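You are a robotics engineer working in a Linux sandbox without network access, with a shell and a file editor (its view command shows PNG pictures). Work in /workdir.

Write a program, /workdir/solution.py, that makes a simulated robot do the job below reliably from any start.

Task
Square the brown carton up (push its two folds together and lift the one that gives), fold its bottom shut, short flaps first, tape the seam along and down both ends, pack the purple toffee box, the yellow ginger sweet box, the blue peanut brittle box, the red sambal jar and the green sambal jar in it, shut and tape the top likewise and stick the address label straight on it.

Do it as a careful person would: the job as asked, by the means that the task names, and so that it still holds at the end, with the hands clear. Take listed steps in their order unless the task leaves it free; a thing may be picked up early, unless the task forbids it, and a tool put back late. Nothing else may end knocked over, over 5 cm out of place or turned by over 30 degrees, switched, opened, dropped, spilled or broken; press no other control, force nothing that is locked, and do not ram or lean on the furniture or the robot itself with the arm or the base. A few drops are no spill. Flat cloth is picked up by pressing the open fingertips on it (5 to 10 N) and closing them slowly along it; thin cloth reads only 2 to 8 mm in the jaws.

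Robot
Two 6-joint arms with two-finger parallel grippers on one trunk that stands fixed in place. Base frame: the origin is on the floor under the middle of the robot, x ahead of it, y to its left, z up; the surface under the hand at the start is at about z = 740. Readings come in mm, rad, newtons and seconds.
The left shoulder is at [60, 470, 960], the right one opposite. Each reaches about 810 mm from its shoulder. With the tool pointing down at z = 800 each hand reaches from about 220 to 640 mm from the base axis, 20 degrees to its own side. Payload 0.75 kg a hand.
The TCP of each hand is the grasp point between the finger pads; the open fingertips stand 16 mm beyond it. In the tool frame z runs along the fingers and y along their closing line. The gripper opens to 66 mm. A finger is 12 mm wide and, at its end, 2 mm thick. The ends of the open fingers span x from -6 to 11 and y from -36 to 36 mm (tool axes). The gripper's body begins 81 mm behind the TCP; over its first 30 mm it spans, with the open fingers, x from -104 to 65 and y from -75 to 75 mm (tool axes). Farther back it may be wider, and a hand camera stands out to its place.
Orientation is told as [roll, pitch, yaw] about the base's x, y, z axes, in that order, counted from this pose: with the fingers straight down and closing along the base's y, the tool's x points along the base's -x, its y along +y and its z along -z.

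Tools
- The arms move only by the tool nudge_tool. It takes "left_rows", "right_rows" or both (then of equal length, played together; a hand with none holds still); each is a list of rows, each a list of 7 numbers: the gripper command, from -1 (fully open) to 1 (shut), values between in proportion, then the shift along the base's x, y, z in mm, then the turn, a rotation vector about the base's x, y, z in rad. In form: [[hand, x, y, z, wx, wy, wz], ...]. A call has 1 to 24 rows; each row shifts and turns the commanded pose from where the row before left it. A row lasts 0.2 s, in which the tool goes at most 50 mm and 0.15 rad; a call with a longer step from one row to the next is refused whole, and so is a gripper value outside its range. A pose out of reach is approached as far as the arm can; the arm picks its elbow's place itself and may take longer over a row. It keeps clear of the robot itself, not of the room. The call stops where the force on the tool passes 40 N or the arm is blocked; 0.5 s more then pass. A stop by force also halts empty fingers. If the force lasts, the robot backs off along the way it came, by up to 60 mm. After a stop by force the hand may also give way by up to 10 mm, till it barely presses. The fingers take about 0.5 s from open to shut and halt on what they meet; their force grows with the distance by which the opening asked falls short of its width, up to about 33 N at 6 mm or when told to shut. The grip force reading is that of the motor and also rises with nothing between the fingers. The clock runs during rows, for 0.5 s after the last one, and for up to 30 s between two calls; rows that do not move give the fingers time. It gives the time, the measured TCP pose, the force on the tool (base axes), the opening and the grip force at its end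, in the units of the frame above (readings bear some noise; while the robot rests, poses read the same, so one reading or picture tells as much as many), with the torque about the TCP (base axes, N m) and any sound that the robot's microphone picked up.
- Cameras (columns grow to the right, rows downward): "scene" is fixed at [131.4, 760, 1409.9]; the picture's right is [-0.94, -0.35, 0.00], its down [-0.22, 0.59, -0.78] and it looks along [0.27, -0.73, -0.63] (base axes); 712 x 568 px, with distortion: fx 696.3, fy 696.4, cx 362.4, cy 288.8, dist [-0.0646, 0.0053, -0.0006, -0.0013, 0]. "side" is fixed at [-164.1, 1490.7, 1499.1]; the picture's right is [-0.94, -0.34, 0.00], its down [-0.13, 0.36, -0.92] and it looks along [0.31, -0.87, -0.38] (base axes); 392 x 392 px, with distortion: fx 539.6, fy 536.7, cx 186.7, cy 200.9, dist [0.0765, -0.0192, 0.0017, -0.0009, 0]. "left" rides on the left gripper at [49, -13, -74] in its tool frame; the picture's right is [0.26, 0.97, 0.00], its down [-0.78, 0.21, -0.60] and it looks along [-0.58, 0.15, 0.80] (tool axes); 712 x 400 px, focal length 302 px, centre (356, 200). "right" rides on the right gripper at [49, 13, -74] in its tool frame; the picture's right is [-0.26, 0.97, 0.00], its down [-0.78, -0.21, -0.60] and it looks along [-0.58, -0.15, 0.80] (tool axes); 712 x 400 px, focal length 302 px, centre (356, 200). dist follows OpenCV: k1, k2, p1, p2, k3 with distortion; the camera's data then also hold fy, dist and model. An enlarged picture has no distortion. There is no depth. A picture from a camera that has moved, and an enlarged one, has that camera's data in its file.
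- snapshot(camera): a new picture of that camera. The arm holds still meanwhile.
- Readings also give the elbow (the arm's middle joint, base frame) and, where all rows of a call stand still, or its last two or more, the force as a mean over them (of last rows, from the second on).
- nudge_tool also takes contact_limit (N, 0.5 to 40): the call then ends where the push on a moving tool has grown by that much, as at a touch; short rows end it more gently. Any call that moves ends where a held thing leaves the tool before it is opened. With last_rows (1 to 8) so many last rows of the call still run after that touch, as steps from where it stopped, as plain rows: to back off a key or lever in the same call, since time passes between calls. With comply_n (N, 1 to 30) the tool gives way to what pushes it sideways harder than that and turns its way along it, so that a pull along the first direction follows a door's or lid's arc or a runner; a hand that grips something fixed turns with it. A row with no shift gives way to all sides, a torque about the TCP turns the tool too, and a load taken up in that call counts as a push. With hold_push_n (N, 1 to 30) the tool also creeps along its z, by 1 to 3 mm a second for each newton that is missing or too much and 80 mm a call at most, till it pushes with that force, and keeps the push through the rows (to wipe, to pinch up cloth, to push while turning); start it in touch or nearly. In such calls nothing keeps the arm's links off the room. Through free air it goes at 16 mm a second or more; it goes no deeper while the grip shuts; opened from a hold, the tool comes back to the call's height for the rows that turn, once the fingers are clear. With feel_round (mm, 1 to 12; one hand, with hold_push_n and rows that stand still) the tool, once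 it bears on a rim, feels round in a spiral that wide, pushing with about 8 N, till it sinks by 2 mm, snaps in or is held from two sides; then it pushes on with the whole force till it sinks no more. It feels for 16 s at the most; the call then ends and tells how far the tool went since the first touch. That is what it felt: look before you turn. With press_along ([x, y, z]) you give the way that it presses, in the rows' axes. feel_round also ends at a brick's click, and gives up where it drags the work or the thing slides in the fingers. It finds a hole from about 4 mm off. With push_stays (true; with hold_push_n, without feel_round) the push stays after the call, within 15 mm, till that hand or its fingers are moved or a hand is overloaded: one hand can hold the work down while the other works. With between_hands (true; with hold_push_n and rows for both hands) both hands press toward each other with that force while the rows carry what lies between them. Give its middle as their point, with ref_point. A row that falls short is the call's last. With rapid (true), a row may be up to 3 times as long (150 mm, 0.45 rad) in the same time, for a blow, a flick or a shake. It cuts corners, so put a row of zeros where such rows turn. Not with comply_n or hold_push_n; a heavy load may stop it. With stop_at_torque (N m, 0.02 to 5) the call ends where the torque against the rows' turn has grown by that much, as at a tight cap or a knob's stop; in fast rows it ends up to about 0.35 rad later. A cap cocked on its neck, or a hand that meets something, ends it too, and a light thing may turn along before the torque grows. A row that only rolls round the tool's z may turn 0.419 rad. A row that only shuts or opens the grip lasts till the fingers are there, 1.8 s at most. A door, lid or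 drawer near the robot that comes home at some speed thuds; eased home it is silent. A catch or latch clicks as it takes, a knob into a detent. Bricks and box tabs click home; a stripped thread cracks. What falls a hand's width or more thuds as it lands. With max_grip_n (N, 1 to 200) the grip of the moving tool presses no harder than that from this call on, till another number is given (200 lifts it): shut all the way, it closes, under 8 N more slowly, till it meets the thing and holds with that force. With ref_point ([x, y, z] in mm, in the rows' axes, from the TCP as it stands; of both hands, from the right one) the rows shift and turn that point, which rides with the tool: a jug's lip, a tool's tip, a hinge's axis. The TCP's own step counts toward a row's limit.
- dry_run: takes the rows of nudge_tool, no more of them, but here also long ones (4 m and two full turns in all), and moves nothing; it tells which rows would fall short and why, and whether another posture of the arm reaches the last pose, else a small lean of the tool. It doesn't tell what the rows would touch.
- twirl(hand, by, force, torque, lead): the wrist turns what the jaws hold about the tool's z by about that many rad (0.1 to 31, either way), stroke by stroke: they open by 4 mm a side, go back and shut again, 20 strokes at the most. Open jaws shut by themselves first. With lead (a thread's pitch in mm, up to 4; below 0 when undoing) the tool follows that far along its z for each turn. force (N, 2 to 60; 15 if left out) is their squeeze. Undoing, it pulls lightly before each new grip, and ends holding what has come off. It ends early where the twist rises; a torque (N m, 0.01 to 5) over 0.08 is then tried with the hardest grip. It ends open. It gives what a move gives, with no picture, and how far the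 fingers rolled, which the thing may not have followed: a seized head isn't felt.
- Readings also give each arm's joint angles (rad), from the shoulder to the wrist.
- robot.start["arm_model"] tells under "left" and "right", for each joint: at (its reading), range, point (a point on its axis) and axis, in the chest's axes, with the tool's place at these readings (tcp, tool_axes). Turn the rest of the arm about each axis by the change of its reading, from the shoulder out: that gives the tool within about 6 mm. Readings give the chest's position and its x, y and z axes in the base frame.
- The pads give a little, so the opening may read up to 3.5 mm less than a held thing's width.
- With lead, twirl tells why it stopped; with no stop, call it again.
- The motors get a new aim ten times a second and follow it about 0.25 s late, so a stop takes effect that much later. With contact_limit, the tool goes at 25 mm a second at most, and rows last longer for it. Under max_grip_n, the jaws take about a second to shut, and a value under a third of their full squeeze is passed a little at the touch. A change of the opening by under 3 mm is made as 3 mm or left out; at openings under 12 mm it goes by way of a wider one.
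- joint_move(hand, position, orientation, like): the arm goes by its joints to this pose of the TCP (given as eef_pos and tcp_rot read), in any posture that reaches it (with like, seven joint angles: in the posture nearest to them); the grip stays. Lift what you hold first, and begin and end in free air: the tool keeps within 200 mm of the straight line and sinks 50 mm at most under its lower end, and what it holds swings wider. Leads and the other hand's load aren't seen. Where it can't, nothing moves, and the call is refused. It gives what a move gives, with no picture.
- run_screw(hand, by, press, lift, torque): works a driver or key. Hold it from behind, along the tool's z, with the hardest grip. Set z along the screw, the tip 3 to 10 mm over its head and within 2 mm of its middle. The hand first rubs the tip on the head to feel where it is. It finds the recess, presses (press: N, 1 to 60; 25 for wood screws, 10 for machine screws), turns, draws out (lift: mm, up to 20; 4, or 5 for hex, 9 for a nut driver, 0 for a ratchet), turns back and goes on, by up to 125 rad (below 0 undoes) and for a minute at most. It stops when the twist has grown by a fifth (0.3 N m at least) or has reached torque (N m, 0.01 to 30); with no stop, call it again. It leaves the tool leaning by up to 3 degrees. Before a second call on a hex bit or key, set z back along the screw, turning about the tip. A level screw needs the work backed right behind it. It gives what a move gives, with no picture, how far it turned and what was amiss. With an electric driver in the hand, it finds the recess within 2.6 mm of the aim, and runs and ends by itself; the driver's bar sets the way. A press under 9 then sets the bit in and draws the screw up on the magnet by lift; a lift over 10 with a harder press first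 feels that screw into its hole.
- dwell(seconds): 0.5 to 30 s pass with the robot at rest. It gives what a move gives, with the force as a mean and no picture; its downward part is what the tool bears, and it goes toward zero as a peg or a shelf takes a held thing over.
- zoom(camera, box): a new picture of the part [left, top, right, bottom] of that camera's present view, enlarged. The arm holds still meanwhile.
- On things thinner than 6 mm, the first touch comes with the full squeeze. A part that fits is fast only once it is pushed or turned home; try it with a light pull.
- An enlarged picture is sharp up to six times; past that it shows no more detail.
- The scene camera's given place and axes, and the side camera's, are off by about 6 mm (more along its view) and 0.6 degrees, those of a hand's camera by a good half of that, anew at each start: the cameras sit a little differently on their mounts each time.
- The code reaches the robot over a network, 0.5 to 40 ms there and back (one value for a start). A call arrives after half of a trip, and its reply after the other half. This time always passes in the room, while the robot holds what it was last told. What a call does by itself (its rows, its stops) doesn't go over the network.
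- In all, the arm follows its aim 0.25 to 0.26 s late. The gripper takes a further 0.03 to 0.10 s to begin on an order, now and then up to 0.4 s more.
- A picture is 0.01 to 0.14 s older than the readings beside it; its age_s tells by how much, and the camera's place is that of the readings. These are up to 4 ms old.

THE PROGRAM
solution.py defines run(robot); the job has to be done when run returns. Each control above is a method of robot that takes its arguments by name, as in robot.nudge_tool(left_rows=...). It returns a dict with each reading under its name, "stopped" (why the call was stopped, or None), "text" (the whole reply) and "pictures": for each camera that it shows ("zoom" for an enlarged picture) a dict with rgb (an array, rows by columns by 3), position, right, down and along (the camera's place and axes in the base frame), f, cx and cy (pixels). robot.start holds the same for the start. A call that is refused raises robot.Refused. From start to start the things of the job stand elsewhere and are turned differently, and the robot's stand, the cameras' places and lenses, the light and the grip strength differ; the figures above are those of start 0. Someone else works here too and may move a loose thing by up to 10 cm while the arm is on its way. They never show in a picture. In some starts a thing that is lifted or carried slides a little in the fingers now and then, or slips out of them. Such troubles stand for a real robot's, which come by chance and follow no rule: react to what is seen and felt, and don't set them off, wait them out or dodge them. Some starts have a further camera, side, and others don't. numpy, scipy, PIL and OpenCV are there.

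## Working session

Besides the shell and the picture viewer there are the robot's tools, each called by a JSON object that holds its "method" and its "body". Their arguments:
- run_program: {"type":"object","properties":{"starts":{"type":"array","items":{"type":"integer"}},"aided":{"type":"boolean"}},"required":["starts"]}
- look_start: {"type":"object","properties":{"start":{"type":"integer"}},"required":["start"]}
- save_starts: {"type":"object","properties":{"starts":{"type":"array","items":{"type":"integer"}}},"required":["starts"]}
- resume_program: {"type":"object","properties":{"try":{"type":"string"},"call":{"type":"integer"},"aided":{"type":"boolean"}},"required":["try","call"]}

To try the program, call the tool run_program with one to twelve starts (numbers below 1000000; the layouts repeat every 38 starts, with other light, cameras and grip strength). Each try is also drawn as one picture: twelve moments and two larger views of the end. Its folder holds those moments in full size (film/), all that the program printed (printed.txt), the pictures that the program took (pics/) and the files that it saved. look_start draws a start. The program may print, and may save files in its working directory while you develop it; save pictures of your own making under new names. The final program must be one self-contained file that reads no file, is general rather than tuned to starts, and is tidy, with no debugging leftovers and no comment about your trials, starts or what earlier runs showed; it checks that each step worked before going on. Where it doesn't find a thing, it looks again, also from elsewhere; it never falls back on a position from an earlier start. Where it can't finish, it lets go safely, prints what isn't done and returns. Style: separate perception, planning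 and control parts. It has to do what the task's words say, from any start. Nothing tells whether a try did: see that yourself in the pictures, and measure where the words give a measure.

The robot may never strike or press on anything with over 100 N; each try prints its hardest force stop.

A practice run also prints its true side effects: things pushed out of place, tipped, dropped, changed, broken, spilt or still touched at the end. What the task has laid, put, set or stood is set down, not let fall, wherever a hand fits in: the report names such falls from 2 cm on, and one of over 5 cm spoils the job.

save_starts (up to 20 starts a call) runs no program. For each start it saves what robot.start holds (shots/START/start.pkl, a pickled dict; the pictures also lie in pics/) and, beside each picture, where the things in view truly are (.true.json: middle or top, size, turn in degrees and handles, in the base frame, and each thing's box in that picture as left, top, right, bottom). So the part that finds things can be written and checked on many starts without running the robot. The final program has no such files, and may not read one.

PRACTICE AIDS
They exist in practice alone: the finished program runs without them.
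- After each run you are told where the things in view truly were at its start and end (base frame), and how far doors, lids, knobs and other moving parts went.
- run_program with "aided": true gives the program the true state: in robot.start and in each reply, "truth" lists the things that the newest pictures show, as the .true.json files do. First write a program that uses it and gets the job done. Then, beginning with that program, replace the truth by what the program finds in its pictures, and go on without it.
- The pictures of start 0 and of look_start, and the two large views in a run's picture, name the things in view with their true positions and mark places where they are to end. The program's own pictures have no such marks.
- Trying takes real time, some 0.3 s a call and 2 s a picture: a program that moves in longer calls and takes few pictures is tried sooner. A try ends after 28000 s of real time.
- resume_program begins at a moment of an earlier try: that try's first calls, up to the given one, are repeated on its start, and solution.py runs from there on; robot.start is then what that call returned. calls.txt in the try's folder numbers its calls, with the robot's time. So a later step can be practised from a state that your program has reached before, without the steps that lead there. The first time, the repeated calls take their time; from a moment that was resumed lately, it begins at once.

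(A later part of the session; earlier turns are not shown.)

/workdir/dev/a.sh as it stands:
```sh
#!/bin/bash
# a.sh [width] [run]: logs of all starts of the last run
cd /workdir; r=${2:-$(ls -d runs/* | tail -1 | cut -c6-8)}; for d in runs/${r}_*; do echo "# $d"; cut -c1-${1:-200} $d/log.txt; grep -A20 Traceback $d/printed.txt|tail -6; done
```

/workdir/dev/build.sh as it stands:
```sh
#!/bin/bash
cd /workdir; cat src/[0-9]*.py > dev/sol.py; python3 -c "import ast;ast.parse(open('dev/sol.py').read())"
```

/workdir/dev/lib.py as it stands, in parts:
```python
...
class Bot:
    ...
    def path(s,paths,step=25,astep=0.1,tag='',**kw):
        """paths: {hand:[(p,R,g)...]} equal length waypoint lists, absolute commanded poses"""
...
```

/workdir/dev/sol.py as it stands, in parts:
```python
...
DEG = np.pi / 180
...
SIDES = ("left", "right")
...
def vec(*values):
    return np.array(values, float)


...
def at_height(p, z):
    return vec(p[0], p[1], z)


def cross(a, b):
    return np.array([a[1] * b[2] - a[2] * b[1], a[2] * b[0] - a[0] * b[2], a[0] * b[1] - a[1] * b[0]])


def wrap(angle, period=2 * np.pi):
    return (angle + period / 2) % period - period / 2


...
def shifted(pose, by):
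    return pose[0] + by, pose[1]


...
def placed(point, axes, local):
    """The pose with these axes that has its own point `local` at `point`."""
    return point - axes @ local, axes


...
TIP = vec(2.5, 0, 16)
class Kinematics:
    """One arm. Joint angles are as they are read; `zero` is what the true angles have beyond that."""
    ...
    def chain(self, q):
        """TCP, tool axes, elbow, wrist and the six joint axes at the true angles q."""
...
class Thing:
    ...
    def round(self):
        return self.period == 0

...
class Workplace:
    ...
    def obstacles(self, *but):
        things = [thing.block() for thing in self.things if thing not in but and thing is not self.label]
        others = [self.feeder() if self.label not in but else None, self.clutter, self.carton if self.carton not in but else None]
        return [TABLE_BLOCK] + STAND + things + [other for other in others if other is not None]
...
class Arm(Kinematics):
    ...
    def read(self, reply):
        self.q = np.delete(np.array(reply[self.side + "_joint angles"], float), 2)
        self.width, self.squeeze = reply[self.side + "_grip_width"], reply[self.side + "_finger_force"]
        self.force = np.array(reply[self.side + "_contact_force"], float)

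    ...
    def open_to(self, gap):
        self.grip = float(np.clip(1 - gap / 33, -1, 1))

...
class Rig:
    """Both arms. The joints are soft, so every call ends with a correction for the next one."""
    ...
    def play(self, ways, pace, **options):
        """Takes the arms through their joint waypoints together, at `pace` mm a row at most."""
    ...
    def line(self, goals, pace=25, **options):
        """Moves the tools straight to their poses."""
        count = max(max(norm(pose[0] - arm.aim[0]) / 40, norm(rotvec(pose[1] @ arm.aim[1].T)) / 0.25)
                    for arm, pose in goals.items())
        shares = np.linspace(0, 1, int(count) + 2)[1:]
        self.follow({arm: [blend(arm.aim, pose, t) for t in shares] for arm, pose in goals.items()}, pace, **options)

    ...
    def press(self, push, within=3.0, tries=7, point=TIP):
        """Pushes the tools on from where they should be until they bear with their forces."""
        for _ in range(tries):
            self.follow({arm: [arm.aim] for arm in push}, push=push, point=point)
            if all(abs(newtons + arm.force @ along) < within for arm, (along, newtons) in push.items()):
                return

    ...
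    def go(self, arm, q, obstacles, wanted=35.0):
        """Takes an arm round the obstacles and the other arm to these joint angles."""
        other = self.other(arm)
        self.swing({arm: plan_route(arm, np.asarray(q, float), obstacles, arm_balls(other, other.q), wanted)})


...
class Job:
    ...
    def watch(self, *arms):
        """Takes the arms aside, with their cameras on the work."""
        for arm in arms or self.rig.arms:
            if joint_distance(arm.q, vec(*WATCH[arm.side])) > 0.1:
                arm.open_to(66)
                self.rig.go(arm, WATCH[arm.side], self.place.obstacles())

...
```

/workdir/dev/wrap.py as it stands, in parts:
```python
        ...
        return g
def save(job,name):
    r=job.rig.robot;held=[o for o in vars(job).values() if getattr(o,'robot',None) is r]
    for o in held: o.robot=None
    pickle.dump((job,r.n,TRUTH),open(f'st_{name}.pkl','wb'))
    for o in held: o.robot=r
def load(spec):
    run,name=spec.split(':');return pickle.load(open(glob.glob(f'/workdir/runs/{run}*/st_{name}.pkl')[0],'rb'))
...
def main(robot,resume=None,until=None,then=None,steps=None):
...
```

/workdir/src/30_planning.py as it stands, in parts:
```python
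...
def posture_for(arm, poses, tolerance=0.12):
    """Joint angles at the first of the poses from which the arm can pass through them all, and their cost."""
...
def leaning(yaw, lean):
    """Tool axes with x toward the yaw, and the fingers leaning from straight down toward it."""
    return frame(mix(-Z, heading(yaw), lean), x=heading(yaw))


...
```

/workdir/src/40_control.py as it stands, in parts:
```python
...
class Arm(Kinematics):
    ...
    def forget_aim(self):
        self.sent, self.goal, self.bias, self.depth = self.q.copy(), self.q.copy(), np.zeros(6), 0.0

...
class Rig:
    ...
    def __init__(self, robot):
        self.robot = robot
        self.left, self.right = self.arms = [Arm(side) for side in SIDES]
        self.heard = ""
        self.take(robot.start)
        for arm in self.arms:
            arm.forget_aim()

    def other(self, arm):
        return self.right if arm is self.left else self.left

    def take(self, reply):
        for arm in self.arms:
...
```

{"method": "resume_program", "body": {"try": "059_start3", "call": 128, "aided": true}}

```text
start 3: the program ran to its end; ended at 334 s after 204 calls; force stops 1, the hardest at 40 N; side effects: paket back is still touched; picture: runs/060_start3/film.png
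truly, at the start (base frame, mm): brown carton middle [414.0, -7.0, 742.0], turned -85.0 degrees; purple toffee box middle [335.0, 192.0, 756.0], turned -92.0 degrees; brown carton inside top [370.0, -11.0, 828.0], turned -85.0 degrees; yellow ginger sweet box middle [447.0, 317.0, 755.0], turned -151.0 degrees; blue peanut brittle box middle [524.0, 213.0, 757.0], turned 12.0 degrees; red sambal jar middle [260.0, 163.0, 770.0], turned -19.0 degrees; green sambal jar middle [258.0, 315.0, 770.0], turned 127.0 degrees; address label middle [623.0, -304.0, 815.0], turned -113.0 degrees; brown carton front bottom flap middle [321.0, -16.0, 742.0], turned to 0.0 degrees (shut 90.0, open 0.0); brown carton left bottom flap middle [321.0, 20.0, 749.0], turned to 0.0 degrees (shut 90.0, open 0.0); brown carton back bottom flap middle [337.0, -185.0, 752.0], turned to 0.0 degrees (shut 90.0, open 0.0); brown carton left wall middle [411.0, 28.0, 749.0], turned to 2.0 degrees (shut 90.0, open 0.0); brown carton back wall middle [430.0, -176.0, 752.0], turned to 178.0 degrees (shut 90.0, open 0.0); brown carton right bottom flap middle [344.0, -219.0, 745.0], turned to -0.0 degrees (shut 90.0, open 0.0); brown carton right wall middle [433.0, -211.0, 745.0], turned to 2.0 degrees (shut 90.0, open 0.0); brown carton front top flap middle [507.0, 2.0, 742.0], turned to 0.0 degrees (shut 90.0, open 0.0)
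truly, at the end (base frame, mm): brown carton middle [286.0, 105.0, 746.0], turned -98.0 degrees; purple toffee box middle [360.0, 509.0, 756.0], turned 2.0 degrees; brown carton inside top [241.0, 108.0, 833.0], turned -98.0 degrees; yellow ginger sweet box middle [450.0, 404.0, 755.0], turned -180.0 degrees; blue peanut brittle box middle [525.0, 495.0, 757.0], turned 1.0 degrees; red sambal jar middle [283.0, 412.0, 770.0], turned -132.0 degrees; green sambal jar middle [251.0, 315.0, 770.0], turned 125.0 degrees; address label middle [623.0, -304.0, 815.0], turned -113.0 degrees; brown carton right top flap middle [346.0, -111.0, 742.0], turned to 0.2 degrees (shut 90.0, open 0.0); brown carton right wall middle [257.0, -98.0, 742.0], turned to 2.0 degrees (shut 90.0, open 0.0); brown carton left wall middle [291.0, 139.0, 754.0], turned to 2.0 degrees (shut 90.0, open 0.0); brown carton back top flap middle [355.0, -77.0, 750.0], turned to 0.1 degrees (shut 90.0, open 0.0); brown carton back wall middle [262.0, -64.0, 750.0], turned to 178.0 degrees (shut 90.0, open 0.0); brown carton left bottom flap middle [202.0, 152.0, 754.0], turned to 0.3 degrees (shut 90.0, open 0.0); brown carton left top flap middle [380.0, 127.0, 754.0], turned to 0.2 degrees (shut 90.0, open 0.0); brown carton front bottom flap middle [193.0, 118.0, 746.0], turned to 0.0 degrees (shut 90.0, open 0.0)
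truly, parts that move: brown carton front bottom flap turns from 90 (shut) to 0 (open) degrees: 0 at the start, 0 to 0.2 on the way, 0 at the end; brown carton left bottom flap turns from 90 (shut) to 0 (open) degrees: 0 at the start, 0 to 0.3 on the way, 0.3 at the end; brown carton back bottom flap turns from 90 (shut) to 0 (open) degrees: 0 at the start, 0 to 0.2 on the way, 0.2 at the end; brown carton left wall turns from 90 (shut) to 0 (open) degrees: 2 at the start, 2 to 7.4 on the way, 2 at the end; brown carton back wall turns from 90 (shut) to 0 (open) degrees: 178 at the start, 172.6 to 178 on the way, 178 at the end; brown carton right bottom flap turns from 90 (shut) to 0 (open) degrees: -0 at the start, -0.1 to 0.1 on the way, 0.1 at the end; brown carton right wall turns from 90 (shut) to 0 (open) degrees: 2 at the start, 2 to 7.4 on the way, 2 at the end; brown carton front top flap turns from 90 (shut) to 0 (open) degrees: 0 at the start, 0 to 0.2 on the way, 0.2 at the end
```

```bash
cd /workdir; dev/a.sh
```

```text
# runs/060_start3
landed 52 -3.2 -3.1
el52 e66 h3: 2.1 2.0/2 4.7/4 2.0/7 1.3/9 [z2 F19 t0 2.0] [z2 F17 t0 2.0] [z12 F20 t1 2.0] L-12
el52 e66 h5: 4.4 4.9/4 4.3/8 3.2/10 2.5/12 [z3 F18 t0 2.0] [z3 F18 t0 2.0] [z17 F21 t2 2.0] L-13
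el52 e66 h7: 7.5 6.2/3 4.8/7 5.0/9 5.5/12 [z5 F18 t0 2.0] [z5 F17 t0 2.0] [z19 F21 t2 2.0] L-12
el52 e66 h9: 8.9 8.7/2 7.3/6 7.0/11 7.6/14 [z8 F18 t0 2.0] [z8 F16 t0 2.0] [z18 F17 t1 2.0] L-9
el52 e66 h11: 10.6 11.5/1 10.9/6 10.1/13 8.1/15 [z9 F18 t0 2.0] [z9 F19 t0 2.0] [z25 F22 t0 7.4] L-12
el52 e66 h13: 12.6 12.0/3 11.6/9 12.4/14 11.9/17 [z12 F19 t0 2.0] [z12 F18 t0 2.0] [z24 F20 t0 5.6] L-7
landed 52 -3.2 1.8
el52 e78 h7: 6.5 12.0/1 10.8/2 9.7/7 10.0/15 [z8 F21 t1 2.0] [z10 F3 t0 2.0] [z14 F1 t0 2.0] L-7
el52 e78 h9: 9.0 9.6/1 7.3/3 7.5/10 7.2/14 [z8 F22 t0 2.0] [z8 F12 t0 2.0] [z18 F17 t0 5.4] L-9
el52 e78 h11: 11.5 10.7/2 10.2/2 11.0/1 10.3/1 [z10 F1 t0 2.0] [z15 F1 t0 2.0] [z21 F0 t0 2.0] L-0
  [331] stopped in row 1 (right hand): the force on the tool passed its limit at 40 N (the readings are from after the stop); the commanded pose is now the measured one 
Traceback (most recent call last):
  File "/workdir/dev/wrap.py", line 55, in main
    if then: then(job);save(job,'then');print('== then',p.n)
             ~~~~^^^^^
  File "solution.py", line 24, in test
    rig.follow({R:[pr(14,0)]},point=PR);rig.press({R:(-Z,5)},point=PR);zR=R.where(PR)[2]-TABLE-2*np.cos(er*DEG);print('landed',el,round(zL,1),round(zR,1))
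    ~~~~~~~~~~^^^^^^^^^^^^^^^^^^^^^^^^^
  File "/workdir/dev/sol.py", line 858, in follow
    self.play(ways, pace)
    ~~~~~~~~~^^^^^^^^^^^^
  File "/workdir/dev/sol.py", line 826, in play
    raise Trouble("an arm was stopped: " + str(reply["stopped"]))
sol.Trouble: an arm was stopped: stopped in row 1 (right hand): the force on the tool passed its limit at 40 N (the readings are from after the stop); the commanded pose is now the measured one

== fail 331
T[286, 105, 746] -98/2 w2,2 B 0 0~ 0 0~ T 0 0 0~ 0
```

```bash
cd /workdir; cat dev/fitk.py | cut -c1-200; head -c 900 runs/060_start3/calls.txt; echo; tail -2 runs/060_start3/calls.txt | cut -c1-400; ls runs/060_start3 | head
```

```text
import sys;sys.path.insert(0,'/workdir/dev')
from lib import *
import pickle
np.set_printoptions(precision=2)
rec=pickle.load(open(sys.argv[1],'rb'))
for h in SH:
    X=[];Y=[];Q=[]
    for hh,(p,R),q,F,T in rec:
        if hh!=h: continue
        qc=best_q(h,p,R,near=q)[0]
        if qc is None: continue
        X.append(qc-q);Y.append(-jac(h,q).T@np.r_[F,T]);Q.append(q)
    X=np.array(X);Y=np.array(Y);print(h,len(X))
    for j in range(6):
        M=np.c_[X[:,j],np.ones(len(X))];k=np.linalg.lstsq(M,Y[:,j],rcond=None)[0];r=Y[:,j]-M@k
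        print(j,'k,off',k,'res',r.std().round(3),'dq deg pct',np.percentile(X[:,j]/D,[2,16,50,84,98]))
    for i in range(100,112): print(X[i]/D,Y[i])
    break
1 2.8 s nudge_tool
2 4.9 s nudge_tool
3 5.7 s nudge_tool
4 6.7 s dwell
5 6.7 s snapshot
6 6.8 s snapshot
7 9.1 s nudge_tool
8 10.1 s dwell
9 10.1 s snapshot
10 10.2 s snapshot
11 12.7 s nudge_tool
12 13.7 s dwell
13 13.7 s snapshot
14 13.8 s snapshot
15 13.8 s snapshot
16 17.8 s nudge_tool
17 18.8 s dwell
18 18.8 s snapshot
19 18.9 s snapshot
20 21.4 s nudge_tool
21 22.4 s dwell
22 22.4 s snapshot
23 22.5 s snapshot
24 24.8 s nudge_tool
25 25.8 s dwell
26 25.8 s snapshot
27 25.9 s snapshot
28 30.4 s nudge_tool
29 31.4 s dwell
30 31.5 s snapshot
31 31.5 s snapshot
32 31.6 s snapshot
33 33.5 s nudge_tool
34 34.5 s dwell
35 34.5 s snapshot
36 34.6 s snapshot
37 37.7 s nudge_tool
38 38.8 s dwell
39 38.8 s snapshot
40 38.8 s snapshot
41 41.4 s nudge_tool
42 42.4 s dwell
43 42.4 s snapshot
44 42.4 s snapshot
45 45.0 s nudge_tool
46 46.0 s dwell
47 46.0 s snapshot
48 46.0 s snapshot
49 46.1 s s
331 334.2 s nudge_tool
332 334.3 s snapshot
calls.txt
film
film.png
log.txt
pics
printed.txt
solution.py
st_fail.pkl
```

```bash
cd /workdir; python3 - <<'E'
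p='dev/wrap.py';s=open(p).read()
s=s.replace("def save(job,name):","""REC=[]
_take=Rig.take
def take(self,reply):
    _take(self,reply)
    for a in self.arms:
        if a.sent is not None: REC.append((a.side,a.sent.copy(),a.q.copy(),a.force.copy(),np.array(reply[a.side+'_wrist_torque'])))
Rig.take=take
def save(job,name):
    pickle.dump(REC,open('rec.pkl','wb'))""")
open(p,'w').write(s)
E
cat > solution.py <<'E'
import sys;sys.path.insert(0,'/workdir/dev')
from wrap import *
def test(j):
    rig,L,R=j.rig,j.left,j.right;rng=np.random.default_rng(0)
    j.watch()
    for k in range(2):
        for arm in rig.arms:
            p=placed(vec(350+100*k,-arm.sign*(130-40*k),830),leaning(np.pi+arm.sign*.8,-(20+15*k)*DEG),TIP);arm.open_to(0);rig.go(arm,posture_for(arm,[p])[0],j.place.obstacles(),15)
        rig.line({a:shifted(a.aim,-Z*80) for a in rig.arms});rig.press({a:(-Z,20) for a in rig.arms})
        base={a:a.sent.copy() for a in rig.arms}
        for i in range(12):
            d=rng.normal(0,.012,6)*(1,.3,.3,3,3,3)
            rig.play({a:[base[a]+d] for a in rig.arms},25)
        rig.line({a:shifted(a.aim,Z*80) for a in rig.arms})
def run(robot):
    main(robot,resume='059_start3:place_blank',then=test)
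E
cat > dev/fitk.py <<'E'
from wrap import *
np.set_printoptions(precision=2)
rec=pickle.load(open(sys.argv[1],'rb'))
for h in SIDES:
    a=Kinematics(h);A=[];B=[]
    for hh,s,q,F,T in rec:
        if hh!=h: continue
        p,tool,e,w,ax=a.chain(q);J=np.array([np.r_[cross(x,p-o)/1000,x] for x,o in zip(ax,(a.shoulder,a.shoulder,e,w,w,w))])
        A.append(s-q);B.append(-J@np.r_[F,T])
    A=np.array(A);B=np.array(B);print(h,len(A))
    for j in range(6):
        M=np.c_[A[:,j],np.ones(len(A))];k=np.linalg.lstsq(M,B[:,j],rcond=None)[0];r=B[:,j]-M@k
        print(j,'k,off',k,'res',r.std().round(3),'tau sd',B[:,j].std().round(2),'dq deg',np.percentile(A[:,j]/DEG,[2,16,50,84,98]))
E
```

```text
(no output)
```

{"method": "resume_program", "body": {"try": "059_start3", "call": 128, "aided": true}}

```text
start 3: the program ran to its end; ended at 220 s after 42 calls; force stops 0; side effects: none; picture: runs/061_start3/film.png
truly, at the start (base frame, mm): brown carton middle [414.0, -7.0, 742.0], turned -85.0 degrees; purple toffee box middle [335.0, 192.0, 756.0], turned -92.0 degrees; brown carton inside top [370.0, -11.0, 828.0], turned -85.0 degrees; yellow ginger sweet box middle [447.0, 317.0, 755.0], turned -151.0 degrees; blue peanut brittle box middle [524.0, 213.0, 757.0], turned 12.0 degrees; red sambal jar middle [260.0, 163.0, 770.0], turned -19.0 degrees; green sambal jar middle [258.0, 315.0, 770.0], turned 127.0 degrees; address label middle [623.0, -304.0, 815.0], turned -113.0 degrees; brown carton front bottom flap middle [321.0, -16.0, 742.0], turned to 0.0 degrees (shut 90.0, open 0.0); brown carton left bottom flap middle [321.0, 20.0, 749.0], turned to 0.0 degrees (shut 90.0, open 0.0); brown carton back bottom flap middle [337.0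, -185.0, 752.0], turned to 0.0 degrees (shut 90.0, open 0.0); brown carton left wall middle [411.0, 28.0, 749.0], turned to 2.0 degrees (shut 90.0, open 0.0); brown carton back wall middle [430.0, -176.0, 752.0], turned to 178.0 degrees (shut 90.0, open 0.0); brown carton right bottom flap middle [344.0, -219.0, 745.0], turned to -0.0 degrees (shut 90.0, open 0.0); brown carton right wall middle [433.0, -211.0, 745.0], turned to 2.0 degrees (shut 90.0, open 0.0); brown carton front top flap middle [507.0, 2.0, 742.0], turned to 0.0 degrees (shut 90.0, open 0.0)
truly, at the end (base frame, mm): brown carton middle [384.0, 81.0, 742.0], turned -91.0 degrees; purple toffee box middle [360.0, 509.0, 756.0], turned 2.0 degrees; brown carton inside top [339.0, 81.0, 828.0], turned -91.0 degrees; yellow ginger sweet box middle [450.0, 404.0, 755.0], turned -180.0 degrees; blue peanut brittle box middle [525.0, 495.0, 757.0], turned 1.0 degrees; red sambal jar middle [283.0, 412.0, 770.0], turned -132.0 degrees; green sambal jar middle [258.0, 315.0, 770.0], turned 127.0 degrees; address label middle [623.0, -304.0, 815.0], turned -113.0 degrees; brown carton left wall middle [384.0, 116.0, 749.0], turned to 2.0 degrees (shut 90.0, open 0.0); brown carton back wall middle [381.0, -89.0, 752.0], turned to 178.0 degrees (shut 90.0, open 0.0); brown carton right wall middle [380.0, -125.0, 745.0], turned to 2.0 degrees (shut 90.0, open 0.0); brown carton back top flap middle [475.0, -91.0, 752.0], turned to 0.0 degrees (shut 90.0, open 0.0); brown carton left top flap middle [474.0, 114.0, 749.0], turned to 0.0 degrees (shut 90.0, open 0.0); brown carton right top flap middle [470.0, -126.0, 745.0], turned to 0.0 degrees (shut 90.0, open 0.0); brown carton front top flap middle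 [477.0, 79.0, 742.0], turned to 0.1 degrees (shut 90.0, open 0.0); brown carton left bottom flap middle [294.0, 117.0, 748.0], turned to 0.2 degrees (shut 90.0, open 0.0)
truly, parts that move: brown carton front bottom flap turns from 90 (shut) to 0 (open) degrees: 0 at the start, 0 to 0.1 on the way, 0 at the end; brown carton left bottom flap turns from 90 (shut) to 0 (open) degrees: 0 at the start, 0 to 0.3 on the way, 0.2 at the end; brown carton back bottom flap turns from 90 (shut) to 0 (open) degrees: 0 at the start, 0 to 0.4 on the way, 0.4 at the end; brown carton left wall turns from 90 (shut) to 0 (open) degrees: 2 at the start, 2 to 2 on the way, 2 at the end; brown carton back wall turns from 90 (shut) to 0 (open) degrees: 178 at the start, 178 to 178 on the way, 178 at the end; brown carton right bottom flap turns from 90 (shut) to 0 (open) degrees: -0 at the start, -0.1 to -0 on the way, -0 at the end; brown carton right wall turns from 90 (shut) to 0 (open) degrees: 2 at the start, 2 to 2 on the way, 2 at the end; brown carton front top flap turns from 90 (shut) to 0 (open) degrees: 0 at the start, 0 to 0.1 on the way, 0.1 at the end
```

```bash
cd /workdir; dev/a.sh; cd dev; python3 fitk.py $(ls -d ../runs/* | tail -1)/rec.pkl
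```

```text
# runs/061_start3
== then 170
left 42
0 k,off [75.9  -0.58] res 0.417 tau sd 1.3 dq deg [-0.    0.42  1.03  2.44  2.91]
1 k,off [229.16  -1.35] res 1.608 tau sd 3.35 dq deg [-0.48  0.86  1.8   2.17  2.56]
2 k,off [194.43   3.37] res 1.194 tau sd 2.52 dq deg [-1.55 -1.28 -0.32  0.18  0.48]
3 k,off [0.22 0.1 ] res 0.112 tau sd 0.11 dq deg [-13.55 -10.2   -3.92  -2.17  -1.82]
4 k,off [84.13 -0.03] res 0.496 tau sd 1.29 dq deg [-1.02 -0.43  0.2   1.23  2.02]
5 k,off [0.   0.02] res 0.046 tau sd 0.05 dq deg [ 2.2   2.83  4.   10.61 13.72]
right 42
0 k,off [76.85 -0.51] res 0.448 tau sd 1.03 dq deg [0.01 0.39 0.89 1.89 2.26]
1 k,off [179.26  -0.7 ] res 1.647 tau sd 3.56 dq deg [-0.63  1.29  2.32  2.88  3.19]
2 k,off [167.68   3.58] res 1.909 tau sd 2.82 dq deg [-1.39 -1.09 -0.42  0.34  0.81]
3 k,off [0.21 0.08] res 0.113 tau sd 0.12 dq deg [-18.55 -16.36  -5.1   -3.61  -2.03]
4 k,off [70.35  0.69] res 0.738 tau sd 1.38 dq deg [-1.56 -0.79 -0.07  1.2   1.76]
5 k,off [0.06 0.01] res 0.031 tau sd 0.03 dq deg [ 1.97  4.11  5.59 16.85 19.1 ]
```

```bash
cd /workdir/dev; cat > fitk.py <<'E'
from wrap import *
np.set_printoptions(precision=2)
rec=pickle.load(open(sys.argv[1],'rb'))
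for h in SIDES:
    a=Kinematics(h);A=[];B=[];Q=[]
    for hh,s,q,F,T in rec:
        if hh!=h: continue
        p,tool,e,w,ax=a.chain(q);J=np.array([np.r_[cross(x,p-o)/1000,x] for x,o in zip(ax,(a.shoulder,a.shoulder,e,w,w,w))])
        A.append(s-q);B.append(-J@np.r_[F,T]);Q.append(q)
    A=np.array(A);B=np.array(B);Q=np.array(Q);m=np.abs(np.diff(Q,axis=0)).max(1)<.1;dA=np.diff(A,axis=0)[m];dB=np.diff(B,axis=0)[m];print(h,m.sum())
    for j in range(6):
        k=dA[:,j]@dB[:,j]/(dA[:,j]@dA[:,j]);print(j,round(k,1),'res',(dB[:,j]-k*dA[:,j]).std().round(2),'of',dB[:,j].std().round(2))
    if h=='left':
        for i in (2,3,4,5,6,7,8,12,16,20,21,22,23,24,25,30): print(Q[i],A[i]/DEG,B[i])
E
python3 fitk.py ../runs/061_start3/rec.pkl
```

```text
left 32
0 63.6 res 0.61 of 1.12
1 206.5 res 1.07 of 1.73
2 233.9 res 1.18 of 1.77
3 1.2 res 0.14 of 0.15
4 60.1 res 0.3 of 1.0
5 -0.0 res 0.07 of 0.07
[ 0.88  0.48  2.02 -0.09  0.32  0.12] [ 0.6   1.06 -0.62 -2.56  0.09  2.81] [-0.15 -0.02 -0.08 -0.01 -0.05  0.  ]
[ 0.88  0.49  2.01 -0.1   0.32  0.12] [ 0.35  1.25 -0.93 -2.72  0.08  3.13] [-0.15  1.71 -0.38  0.02 -0.43  0.06]
[ 0.88  0.49  2.01 -0.11  0.32  0.12] [ 0.14  2.56 -1.24 -3.23 -1.02  3.97] [-0.28  6.9  -1.99  0.01 -2.21  0.08]
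[ 0.88  0.49  2.01 -0.11  0.32  0.13] [ 0.05  2.08 -1.48 -2.87 -0.35  3.6 ] [-0.15  6.48 -1.02  0.03 -1.53  0.07]
[ 0.88  0.49  2.01 -0.12  0.31  0.15] [ 0.25  2.05 -1.3  -2.26 -1.05  3.02] [ 0.12  5.44 -1.91  0.09 -1.88  0.1 ]
[ 0.88  0.5   2.01 -0.15  0.3   0.14] [ 1.06  2.16 -1.57 -3.54 -0.72  3.28] [ 0.31  5.91 -1.69 -0.08 -1.82 -0.08]
[ 0.85  0.5   2.   -0.13  0.28  0.12] [-0.23  1.52 -1.17 -3.24  0.42  3.23] [-0.79  2.83  0.26 -0.13 -0.18 -0.04]
[ 0.85  0.5   2.   -0.06  0.27  0.18] [ 1.2   1.48 -0.75 -2.66 -0.54  3.91] [ 0.71  2.44 -0.4   0.16 -0.62  0.06]
[ 0.86  0.51  1.99 -0.14  0.3   0.14] [ 0.66  1.15 -0.04 -2.18  1.42  2.66] [-0.08  4.17  3.74  0.05  1.41 -0.01]
[ 0.76  0.46  1.8   0.13  0.3  -0.2 ] [ 0.42  0.59 -1.27 -4.07 -0.18  4.02] [ 0.03 -0.05 -0.86 -0.   -0.41 -0.02]
[ 0.76  0.65  1.79  0.26  0.11 -0.33] [ 0.7   0.76 -1.36 -8.08 -0.21  8.12] [ 0.07  1.35 -0.1  -0.04 -0.13 -0.05]
[ 0.76  0.65  1.79  0.28  0.11 -0.36] [  1.     0.81  -1.43 -13.32  -0.08  13.49] [-0.05  1.05 -0.22 -0.04 -0.18 -0.04]
[ 0.76  0.66  1.79  0.3   0.09 -0.38] [  1.34   1.8   -1.54 -14.43   0.03  14.41] [ 0.3   5.54 -0.24  0.01 -0.37 -0.01]
[ 0.76  0.66  1.78  0.2   0.1  -0.29] [ 1.66  1.91 -1.04 -8.51  0.06  8.96] [ 2.28  6.14 -0.05  0.13 -0.2   0.03]
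[ 0.76  0.66  1.78  0.23  0.1  -0.32] [  1.97   1.82  -0.63 -10.16   0.33  10.57] [2.3  7.3  1.76 0.12 0.65 0.04]
[ 0.76  0.66  1.79  0.22  0.09 -0.36] [  2.64   2.39   0.09 -10.24   1.19  10.65] [ 2.8   8.58  4.81  0.03  2.07 -0.02]
right 29
0 69.0 res 0.72 of 1.24
1 224.4 res 0.79 of 1.66
2 267.7 res 1.39 of 2.05
3 0.4 res 0.16 of 0.16
4 60.8 res 0.44 of 1.13
5 0.1 res 0.04 of 0.04
```

```bash
cd /workdir; python3 - <<'E'
p='src/40_control.py';s=open(p).read()
s=s.replace('''        for arm in self.arms:
            arm.forget_aim()

    def other''','''        for arm in self.arms:
            arm.forget_aim()
        for side in SIDES:
            self.take(robot.joint_move(hand=side, position=list(robot.start[side + "_eef_pos"]),
                                       orientation=list(robot.start[side + "_tcp_rot"])))

    def other''')
open(p,'w').write(s)
E
bash dev/build.sh
cat > solution.py <<'E'
import sys;sys.path.insert(0,'/workdir/dev')
from wrap import *
def test(j):
    rig,L,R=j.rig,j.left,j.right;rng=np.random.default_rng(0);b=j.place.blank
    j.watch()
    for k in range(2):
        for arm in rig.arms:
            p=placed(at_height(b.place+Y*-arm.sign*(110+20*k)+Y*20,830),leaning(np.pi+arm.sign*.8-k,-(10*k)*DEG),TIP);arm.open_to(0);rig.go(arm,posture_for(arm,[p],.3)[0],j.place.obstacles(),15)
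        rig.line({a:shifted(a.aim,-Z*80) for a in rig.arms});rig.press({a:(-Z,20) for a in rig.arms})
        base={a:a.sent.copy() for a in rig.arms}
        for i in range(12):
            d=rng.normal(0,.012,6)*(2,.4,.4,3,2,3)
            rig.play({a:[base[a]+d] for a in rig.arms},25)
        rig.line({a:shifted(a.aim,Z*80) for a in rig.arms})
def run(robot):
    main(robot,until='survey',then=test)
E
```

```text
(no output)
```

{"method": "run_program", "body": {"starts": [26,33], "aided": true}}

```text
start 26: the program ran to its end; ended at 129 s after 101 calls; force stops 0; side effects: none; picture: runs/062_start26/film.png
truly, at the start (base frame, mm): brown carton middle [465.0, 85.0, 742.0], turned -90.0 degrees; purple toffee box middle [489.0, 298.0, 756.0], turned -166.0 degrees; brown carton inside top [420.0, 85.0, 828.0], turned -90.0 degrees; yellow ginger sweet box middle [442.0, 471.0, 755.0], turned 134.0 degrees; blue peanut brittle box middle [679.0, 365.0, 757.0], turned 179.0 degrees; red sambal jar middle [332.0, 299.0, 770.0], turned 37.0 degrees; green sambal jar middle [319.0, 446.0, 770.0], turned -176.0 degrees; address label middle [685.0, -250.0, 815.0], turned -90.0 degrees; brown carton back bottom flap middle [371.0, -85.0, 752.0], turned to 0.0 degrees (shut 90.0, open 0.0); brown carton front bottom flap middle [371.0, 85.0, 742.0], turned to 0.0 degrees (shut 90.0, open 0.0); brown carton left bottom flap middle [375.0, 120.0, 749.0], turned to 0.0 degrees (shut 90.0, open 0.0); brown carton back wall middle [465.0, -85.0, 752.0], turned to 178.0 degrees (shut 90.0, open 0.0); brown carton left wall middle [465.0, 120.0, 749.0], turned to 2.0 degrees (shut 90.0, open 0.0); brown carton back top flap middle [559.0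, -85.0, 752.0], turned to 0.0 degrees (shut 90.0, open 0.0); brown carton front top flap middle [559.0, 85.0, 742.0], turned to 0.0 degrees (shut 90.0, open 0.0); brown carton left top flap middle [555.0, 120.0, 749.0], turned to 0.0 degrees (shut 90.0, open 0.0)
truly, at the end (base frame, mm): brown carton middle [452.0, 74.0, 742.0], turned -95.0 degrees; purple toffee box middle [489.0, 298.0, 756.0], turned -166.0 degrees; brown carton inside top [408.0, 78.0, 828.0], turned -95.0 degrees; yellow ginger sweet box middle [442.0, 471.0, 755.0], turned 134.0 degrees; blue peanut brittle box middle [679.0, 365.0, 757.0], turned 179.0 degrees; red sambal jar middle [332.0, 299.0, 770.0], turned 37.0 degrees; green sambal jar middle [319.0, 446.0, 770.0], turned -176.0 degrees; address label middle [685.0, -250.0, 815.0], turned -90.0 degrees; brown carton back wall middle [436.0, -95.0, 752.0], turned to 178.0 degrees (shut 90.0, open 0.0); brown carton left wall middle [456.0, 109.0, 749.0], turned to 2.0 degrees (shut 90.0, open 0.0); brown carton back top flap middle [530.0, -104.0, 752.0], turned to 0.0 degrees (shut 90.0, open 0.0); brown carton left top flap middle [545.0, 101.0, 749.0], turned to 0.0 degrees (shut 90.0, open 0.0); brown carton left bottom flap middle [366.0, 118.0, 749.0], turned to 0.0 degrees (shut 90.0, open 0.0); brown carton back bottom flap middle [343.0, -86.0, 752.0], turned to 0.0 degrees (shut 90.0, open 0.0); brown carton front top flap middle [546.0, 65.0, 742.0], turned to 0.1 degrees (shut 90.0, open 0.0); brown carton front bottom flap middle [359.0, 83.0, 742.0], turned to 0.0 degrees (shut 90.0, open 0.0)
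truly, parts that move: brown carton back bottom flap turns from 90 (shut) to 0 (open) degrees: 0 at the start, 0 to 0 on the way, 0 at the end; brown carton front bottom flap turns from 90 (shut) to 0 (open) degrees: 0 at the start, 0 to 0 on the way, 0 at the end; brown carton left bottom flap turns from 90 (shut) to 0 (open) degrees: 0 at the start, 0 to 0 on the way, 0 at the end; brown carton back wall turns from 90 (shut) to 0 (open) degrees: 178 at the start, 178 to 178 on the way, 178 at the end; brown carton left wall turns from 90 (shut) to 0 (open) degrees: 2 at the start, 2 to 2 on the way, 2 at the end; brown carton back top flap turns from 90 (shut) to 0 (open) degrees: 0 at the start, 0 to 0 on the way, 0 at the end; brown carton front top flap turns from 90 (shut) to 0 (open) degrees: 0 at the start, 0 to 0.1 on the way, 0.1 at the end; brown carton left top flap turns from 90 (shut) to 0 (open) degrees: 0 at the start, 0 to 0 on the way, 0 at the end

start 33: the program ran to its end; ended at 128 s after 102 calls; force stops 0; side effects: none; picture: runs/062_start33/film.png
truly, at the start (base frame, mm): brown carton middle [412.0, -54.0, 742.0], turned -108.0 degrees; purple toffee box middle [352.0, 207.0, 756.0], turned 121.0 degrees; brown carton inside top [369.0, -40.0, 828.0], turned -108.0 degrees; yellow ginger sweet box middle [506.0, 371.0, 755.0], turned 27.0 degrees; blue peanut brittle box middle [582.0, 159.0, 757.0], turned -83.0 degrees; red sambal jar middle [488.0, 243.0, 770.0], turned -102.0 degrees; green sambal jar middle [340.0, 359.0, 770.0], turned 7.0 degrees; address label middle [664.0, -318.0, 815.0], turned -76.0 degrees; brown carton front bottom flap middle [322.0, -25.0, 742.0], turned to 0.0 degrees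 (shut 90.0, open 0.0); brown carton left bottom flap middle [337.0, 7.0, 749.0], turned to 0.0 degrees (shut 90.0, open 0.0); brown carton left wall middle [422.0, -20.0, 749.0], turned to 2.0 degrees (shut 90.0, open 0.0); brown carton back bottom flap middle [271.0, -187.0, 752.0], turned to 0.0 degrees (shut 90.0, open 0.0); brown carton back wall middle [360.0, -216.0, 752.0], turned to 178.0 degrees (shut 90.0, open 0.0); brown carton right bottom flap middle [264.0, -222.0, 745.0], turned to -0.0 degrees (shut 90.0, open 0.0); brown carton front top flap middle [501.0, -82.0, 742.0], turned to 0.0 degrees (shut 90.0, open 0.0); brown carton left top flap middle [508.0, -47.0, 749.0], turned to 0.0 degrees (shut 90.0, open 0.0)
truly, at the end (base frame, mm): brown carton middle [397.0, -38.0, 742.0], turned -105.0 degrees; purple toffee box middle [352.0, 207.0, 756.0], turned 121.0 degrees; brown carton inside top [354.0, -26.0, 828.0], turned -105.0 degrees; yellow ginger sweet box middle [506.0, 371.0, 755.0], turned 27.0 degrees; blue peanut brittle box middle [582.0, 159.0, 757.0], turned -83.0 degrees; red sambal jar middle [488.0, 243.0, 770.0], turned -102.0 degrees; green sambal jar middle [340.0, 359.0, 770.0], turned 7.0 degrees; address label middle [664.0, -318.0, 815.0], turned -76.0 degrees; brown carton left wall middle [406.0, -4.0, 749.0], turned to 2.0 degrees (shut 90.0, open 0.0); brown carton back wall middle [354.0, -202.0, 752.0], turned to 178.0 degrees (shut 90.0, open 0.0); brown carton left bottom flap middle [319.0, 19.0, 749.0], turned to 0.0 degrees (shut 90.0, open 0.0); brown carton back top flap middle [445.0, -226.0, 752.0], turned to 0.0 degrees (shut 90.0, open 0.0); brown carton front bottom flap middle [306.0, -14.0, 742.0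], turned to 0.0 degrees (shut 90.0, open 0.0); brown carton left top flap middle [493.0, -26.0, 749.0], turned to 0.0 degrees (shut 90.0, open 0.0); brown carton right bottom flap middle [258.0, -213.0, 745.0], turned to -0.0 degrees (shut 90.0, open 0.0); brown carton back bottom flap middle [263.0, -178.0, 752.0], turned to 0.0 degrees (shut 90.0, open 0.0)
truly, parts that move: brown carton front bottom flap turns from 90 (shut) to 0 (open) degrees: 0 at the start, 0 to 0 on the way, 0 at the end; brown carton left bottom flap turns from 90 (shut) to 0 (open) degrees: 0 at the start, 0 to 0 on the way, 0 at the end; brown carton left wall turns from 90 (shut) to 0 (open) degrees: 2 at the start, 2 to 2 on the way, 2 at the end; brown carton back bottom flap turns from 90 (shut) to 0 (open) degrees: 0 at the start, 0 to 0 on the way, 0 at the end; brown carton back wall turns from 90 (shut) to 0 (open) degrees: 178 at the start, 178 to 178 on the way, 178 at the end; brown carton right bottom flap turns from 90 (shut) to 0 (open) degrees: -0 at the start, -0 to -0 on the way, -0 at the end; brown carton front top flap turns from 90 (shut) to 0 (open) degrees: 0 at the start, 0 to 0 on the way, 0 at the end; brown carton left top flap turns from 90 (shut) to 0 (open) degrees: 0 at the start, 0 to 0 on the way, 0 at the end
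```

```bash
cd /workdir; dev/a.sh; cd dev; python3 - <<'E'
s=open('fitk.py').read()
s=s[:s.index("    A=np.array(A)")]+'''    A=np.array(A);B=np.array(B);Q=np.array(Q);o=h
    for j in range(6):
        M=np.c_[A[:,j],np.ones(len(A))];k=np.linalg.lstsq(M,B[:,j],rcond=None)[0];r=B[:,j]-M@k
        o+=f' | k{k[0]:.0f} o{k[1]:.2f} r{r.std():.2f}/{B[:,j].std():.2f}'
    print(o);print('  survey dq',(A[4:28].mean(0)/DEG),(A[4:28].std(0)/DEG))
'''
open('fitk.py','w').write(s)
E
for d in ../runs/062_*; do python3 fitk.py $d/rec.pkl; done
```

```text
# runs/062_start26
== survey call 55 sim 54 real 86 T[465, 85, 742] -90/0 w2,2~ B 0 -0~ 0~ 0~ T 0 -0 0 0~
== then 101
# runs/062_start33
== survey call 55 sim 54 real 86 T[412, -54, 742] -108/0 w2~,2~ B 0~ -0 0~ 0 T 0~ -0~ 0~ 0
== then 102
left | k66 o-0.12 r0.47/1.01 | k213 o3.87 r2.08/4.69 | k181 o1.93 r1.42/2.55 | k24 o-0.10 r0.28/0.36 | k58 o-0.00 r0.63/0.93 | k4 o0.00 r0.06/0.07
  survey dq [-0.06 -0.75 -0.4   0.36 -0.1  -0.08] [0.38 0.55 0.54 0.51 0.2  0.54]
right | k60 o0.01 r0.45/0.93 | k221 o4.01 r2.11/5.30 | k199 o1.59 r1.17/2.97 | k25 o0.04 r0.30/0.35 | k81 o0.08 r0.59/1.04 | k4 o-0.00 r0.05/0.06
  survey dq [-0.15 -0.74 -0.3   0.23  0.03 -0.21] [0.28 0.61 0.57 0.39 0.32 0.5 ]
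left | k64 o0.14 r0.50/1.09 | k223 o3.80 r2.45/5.38 | k157 o2.23 r1.34/2.83 | k42 o-0.11 r0.30/0.45 | k51 o-0.04 r0.62/0.79 | k7 o-0.00 r0.05/0.07
  survey dq [-0.22 -0.62 -0.58  0.13 -0.02  0.03] [0.31 0.61 0.73 0.37 0.32 0.34]
right | k56 o-0.15 r0.57/0.99 | k187 o3.93 r1.54/3.68 | k109 o0.99 r0.93/1.36 | k21 o-0.02 r0.28/0.34 | k56 o-0.11 r0.54/0.75 | k4 o0.01 r0.07/0.08
  survey dq [-0.12 -1.05 -0.19  0.21 -0.01 -0.41] [0.33 0.56 0.61 0.39 0.27 0.38]
```

```bash
cd /workdir/dev; cat > fitf.py <<'E'
from wrap import *
np.set_printoptions(precision=2)
for f in sys.argv[1:]:
  rec=pickle.load(open(f,'rb'))
  for h in SIDES:
    a=Kinematics(h);R=[r for r in rec if r[0]==h][:32];S=np.array([r[1] for r in R]);Q=np.array([r[2] for r in R])
    i=[k for k in range(1,len(R)-1) if np.abs(S[k]-S[k-1]).max()>.1 and np.abs(S[k+1]-S[k]).max()<1e-9];i=np.array(i)
    print(h,len(i),'creep',np.abs(Q[i+1]-Q[i]).mean(0)/DEG);o=''
    for j in range(6):
        g=[]
        for q in Q[i]:
            p,tool,e,w,ax=a.chain(q);o_=(a.shoulder,a.shoulder,e,w,w,w)[j];g.append(cross(ax[j],(p+w)/2-o_)[2]/300)
        M=np.c_[np.tanh((S[i,j]-S[i-1,j])/.03),np.ones(len(i))];y=(S[i+1,j]-Q[i+1,j])/DEG
        k=np.linalg.lstsq(M,y,rcond=None)[0];r=y-M@k;M=np.c_[M,g];k2=np.linalg.lstsq(M,y,rcond=None)[0];r2=y-M@k2
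        o+=f' | f{k[0]:.2f} b{k[1]:.2f} r{r.std():.2f} g{k2[2]:.1f} r{r2.std():.2f}'
    print(o)
E
python3 fitf.py ../runs/062_*/rec.pkl
```

```text
left 13 creep [0.03 0.12 0.16 0.19 0.1  0.14]
 | f0.27 b-0.01 r0.25 g0.0 r0.25 | f0.41 b-0.79 r0.32 g0.8 r0.15 | f0.50 b-0.45 r0.18 g-0.0 r0.18 | f0.19 b0.28 r0.38 g2.9 r0.33 | f0.14 b-0.05 r0.16 g0.9 r0.11 | f0.21 b-0.11 r0.43 g-0.0 r0.43
right 12 creep [0.03 0.13 0.17 0.14 0.11 0.16]
 | f0.27 b-0.08 r0.13 g0.0 r0.13 | f0.27 b-0.69 r0.53 g1.9 r0.17 | f0.38 b-0.33 r0.33 g-0.0 r0.33 | f0.28 b0.23 r0.23 g1.3 r0.18 | f0.01 b0.01 r0.31 g0.1 r0.31 | f0.29 b-0.20 r0.35 g-0.0 r0.35
left 13 creep [0.03 0.11 0.14 0.11 0.13 0.08]
 | f0.22 b-0.13 r0.22 g0.0 r0.22 | f0.39 b-0.69 r0.41 g0.8 r0.28 | f0.58 b-0.58 r0.32 g0.1 r0.32 | f0.15 b0.09 r0.28 g2.4 r0.23 | f0.13 b0.04 r0.23 g1.0 r0.18 | f0.19 b-0.04 r0.27 g-0.0 r0.27
right 12 creep [0.05 0.06 0.11 0.09 0.06 0.05]
 | f0.33 b-0.04 r0.17 g0.0 r0.17 | f0.32 b-0.98 r0.42 g1.3 r0.25 | f0.43 b-0.22 r0.38 g0.9 r0.36 | f0.27 b0.21 r0.22 g0.6 r0.21 | f-0.02 b-0.01 r0.25 g-0.2 r0.25 | f0.32 b-0.29 r0.26 g0.0 r0.26
```

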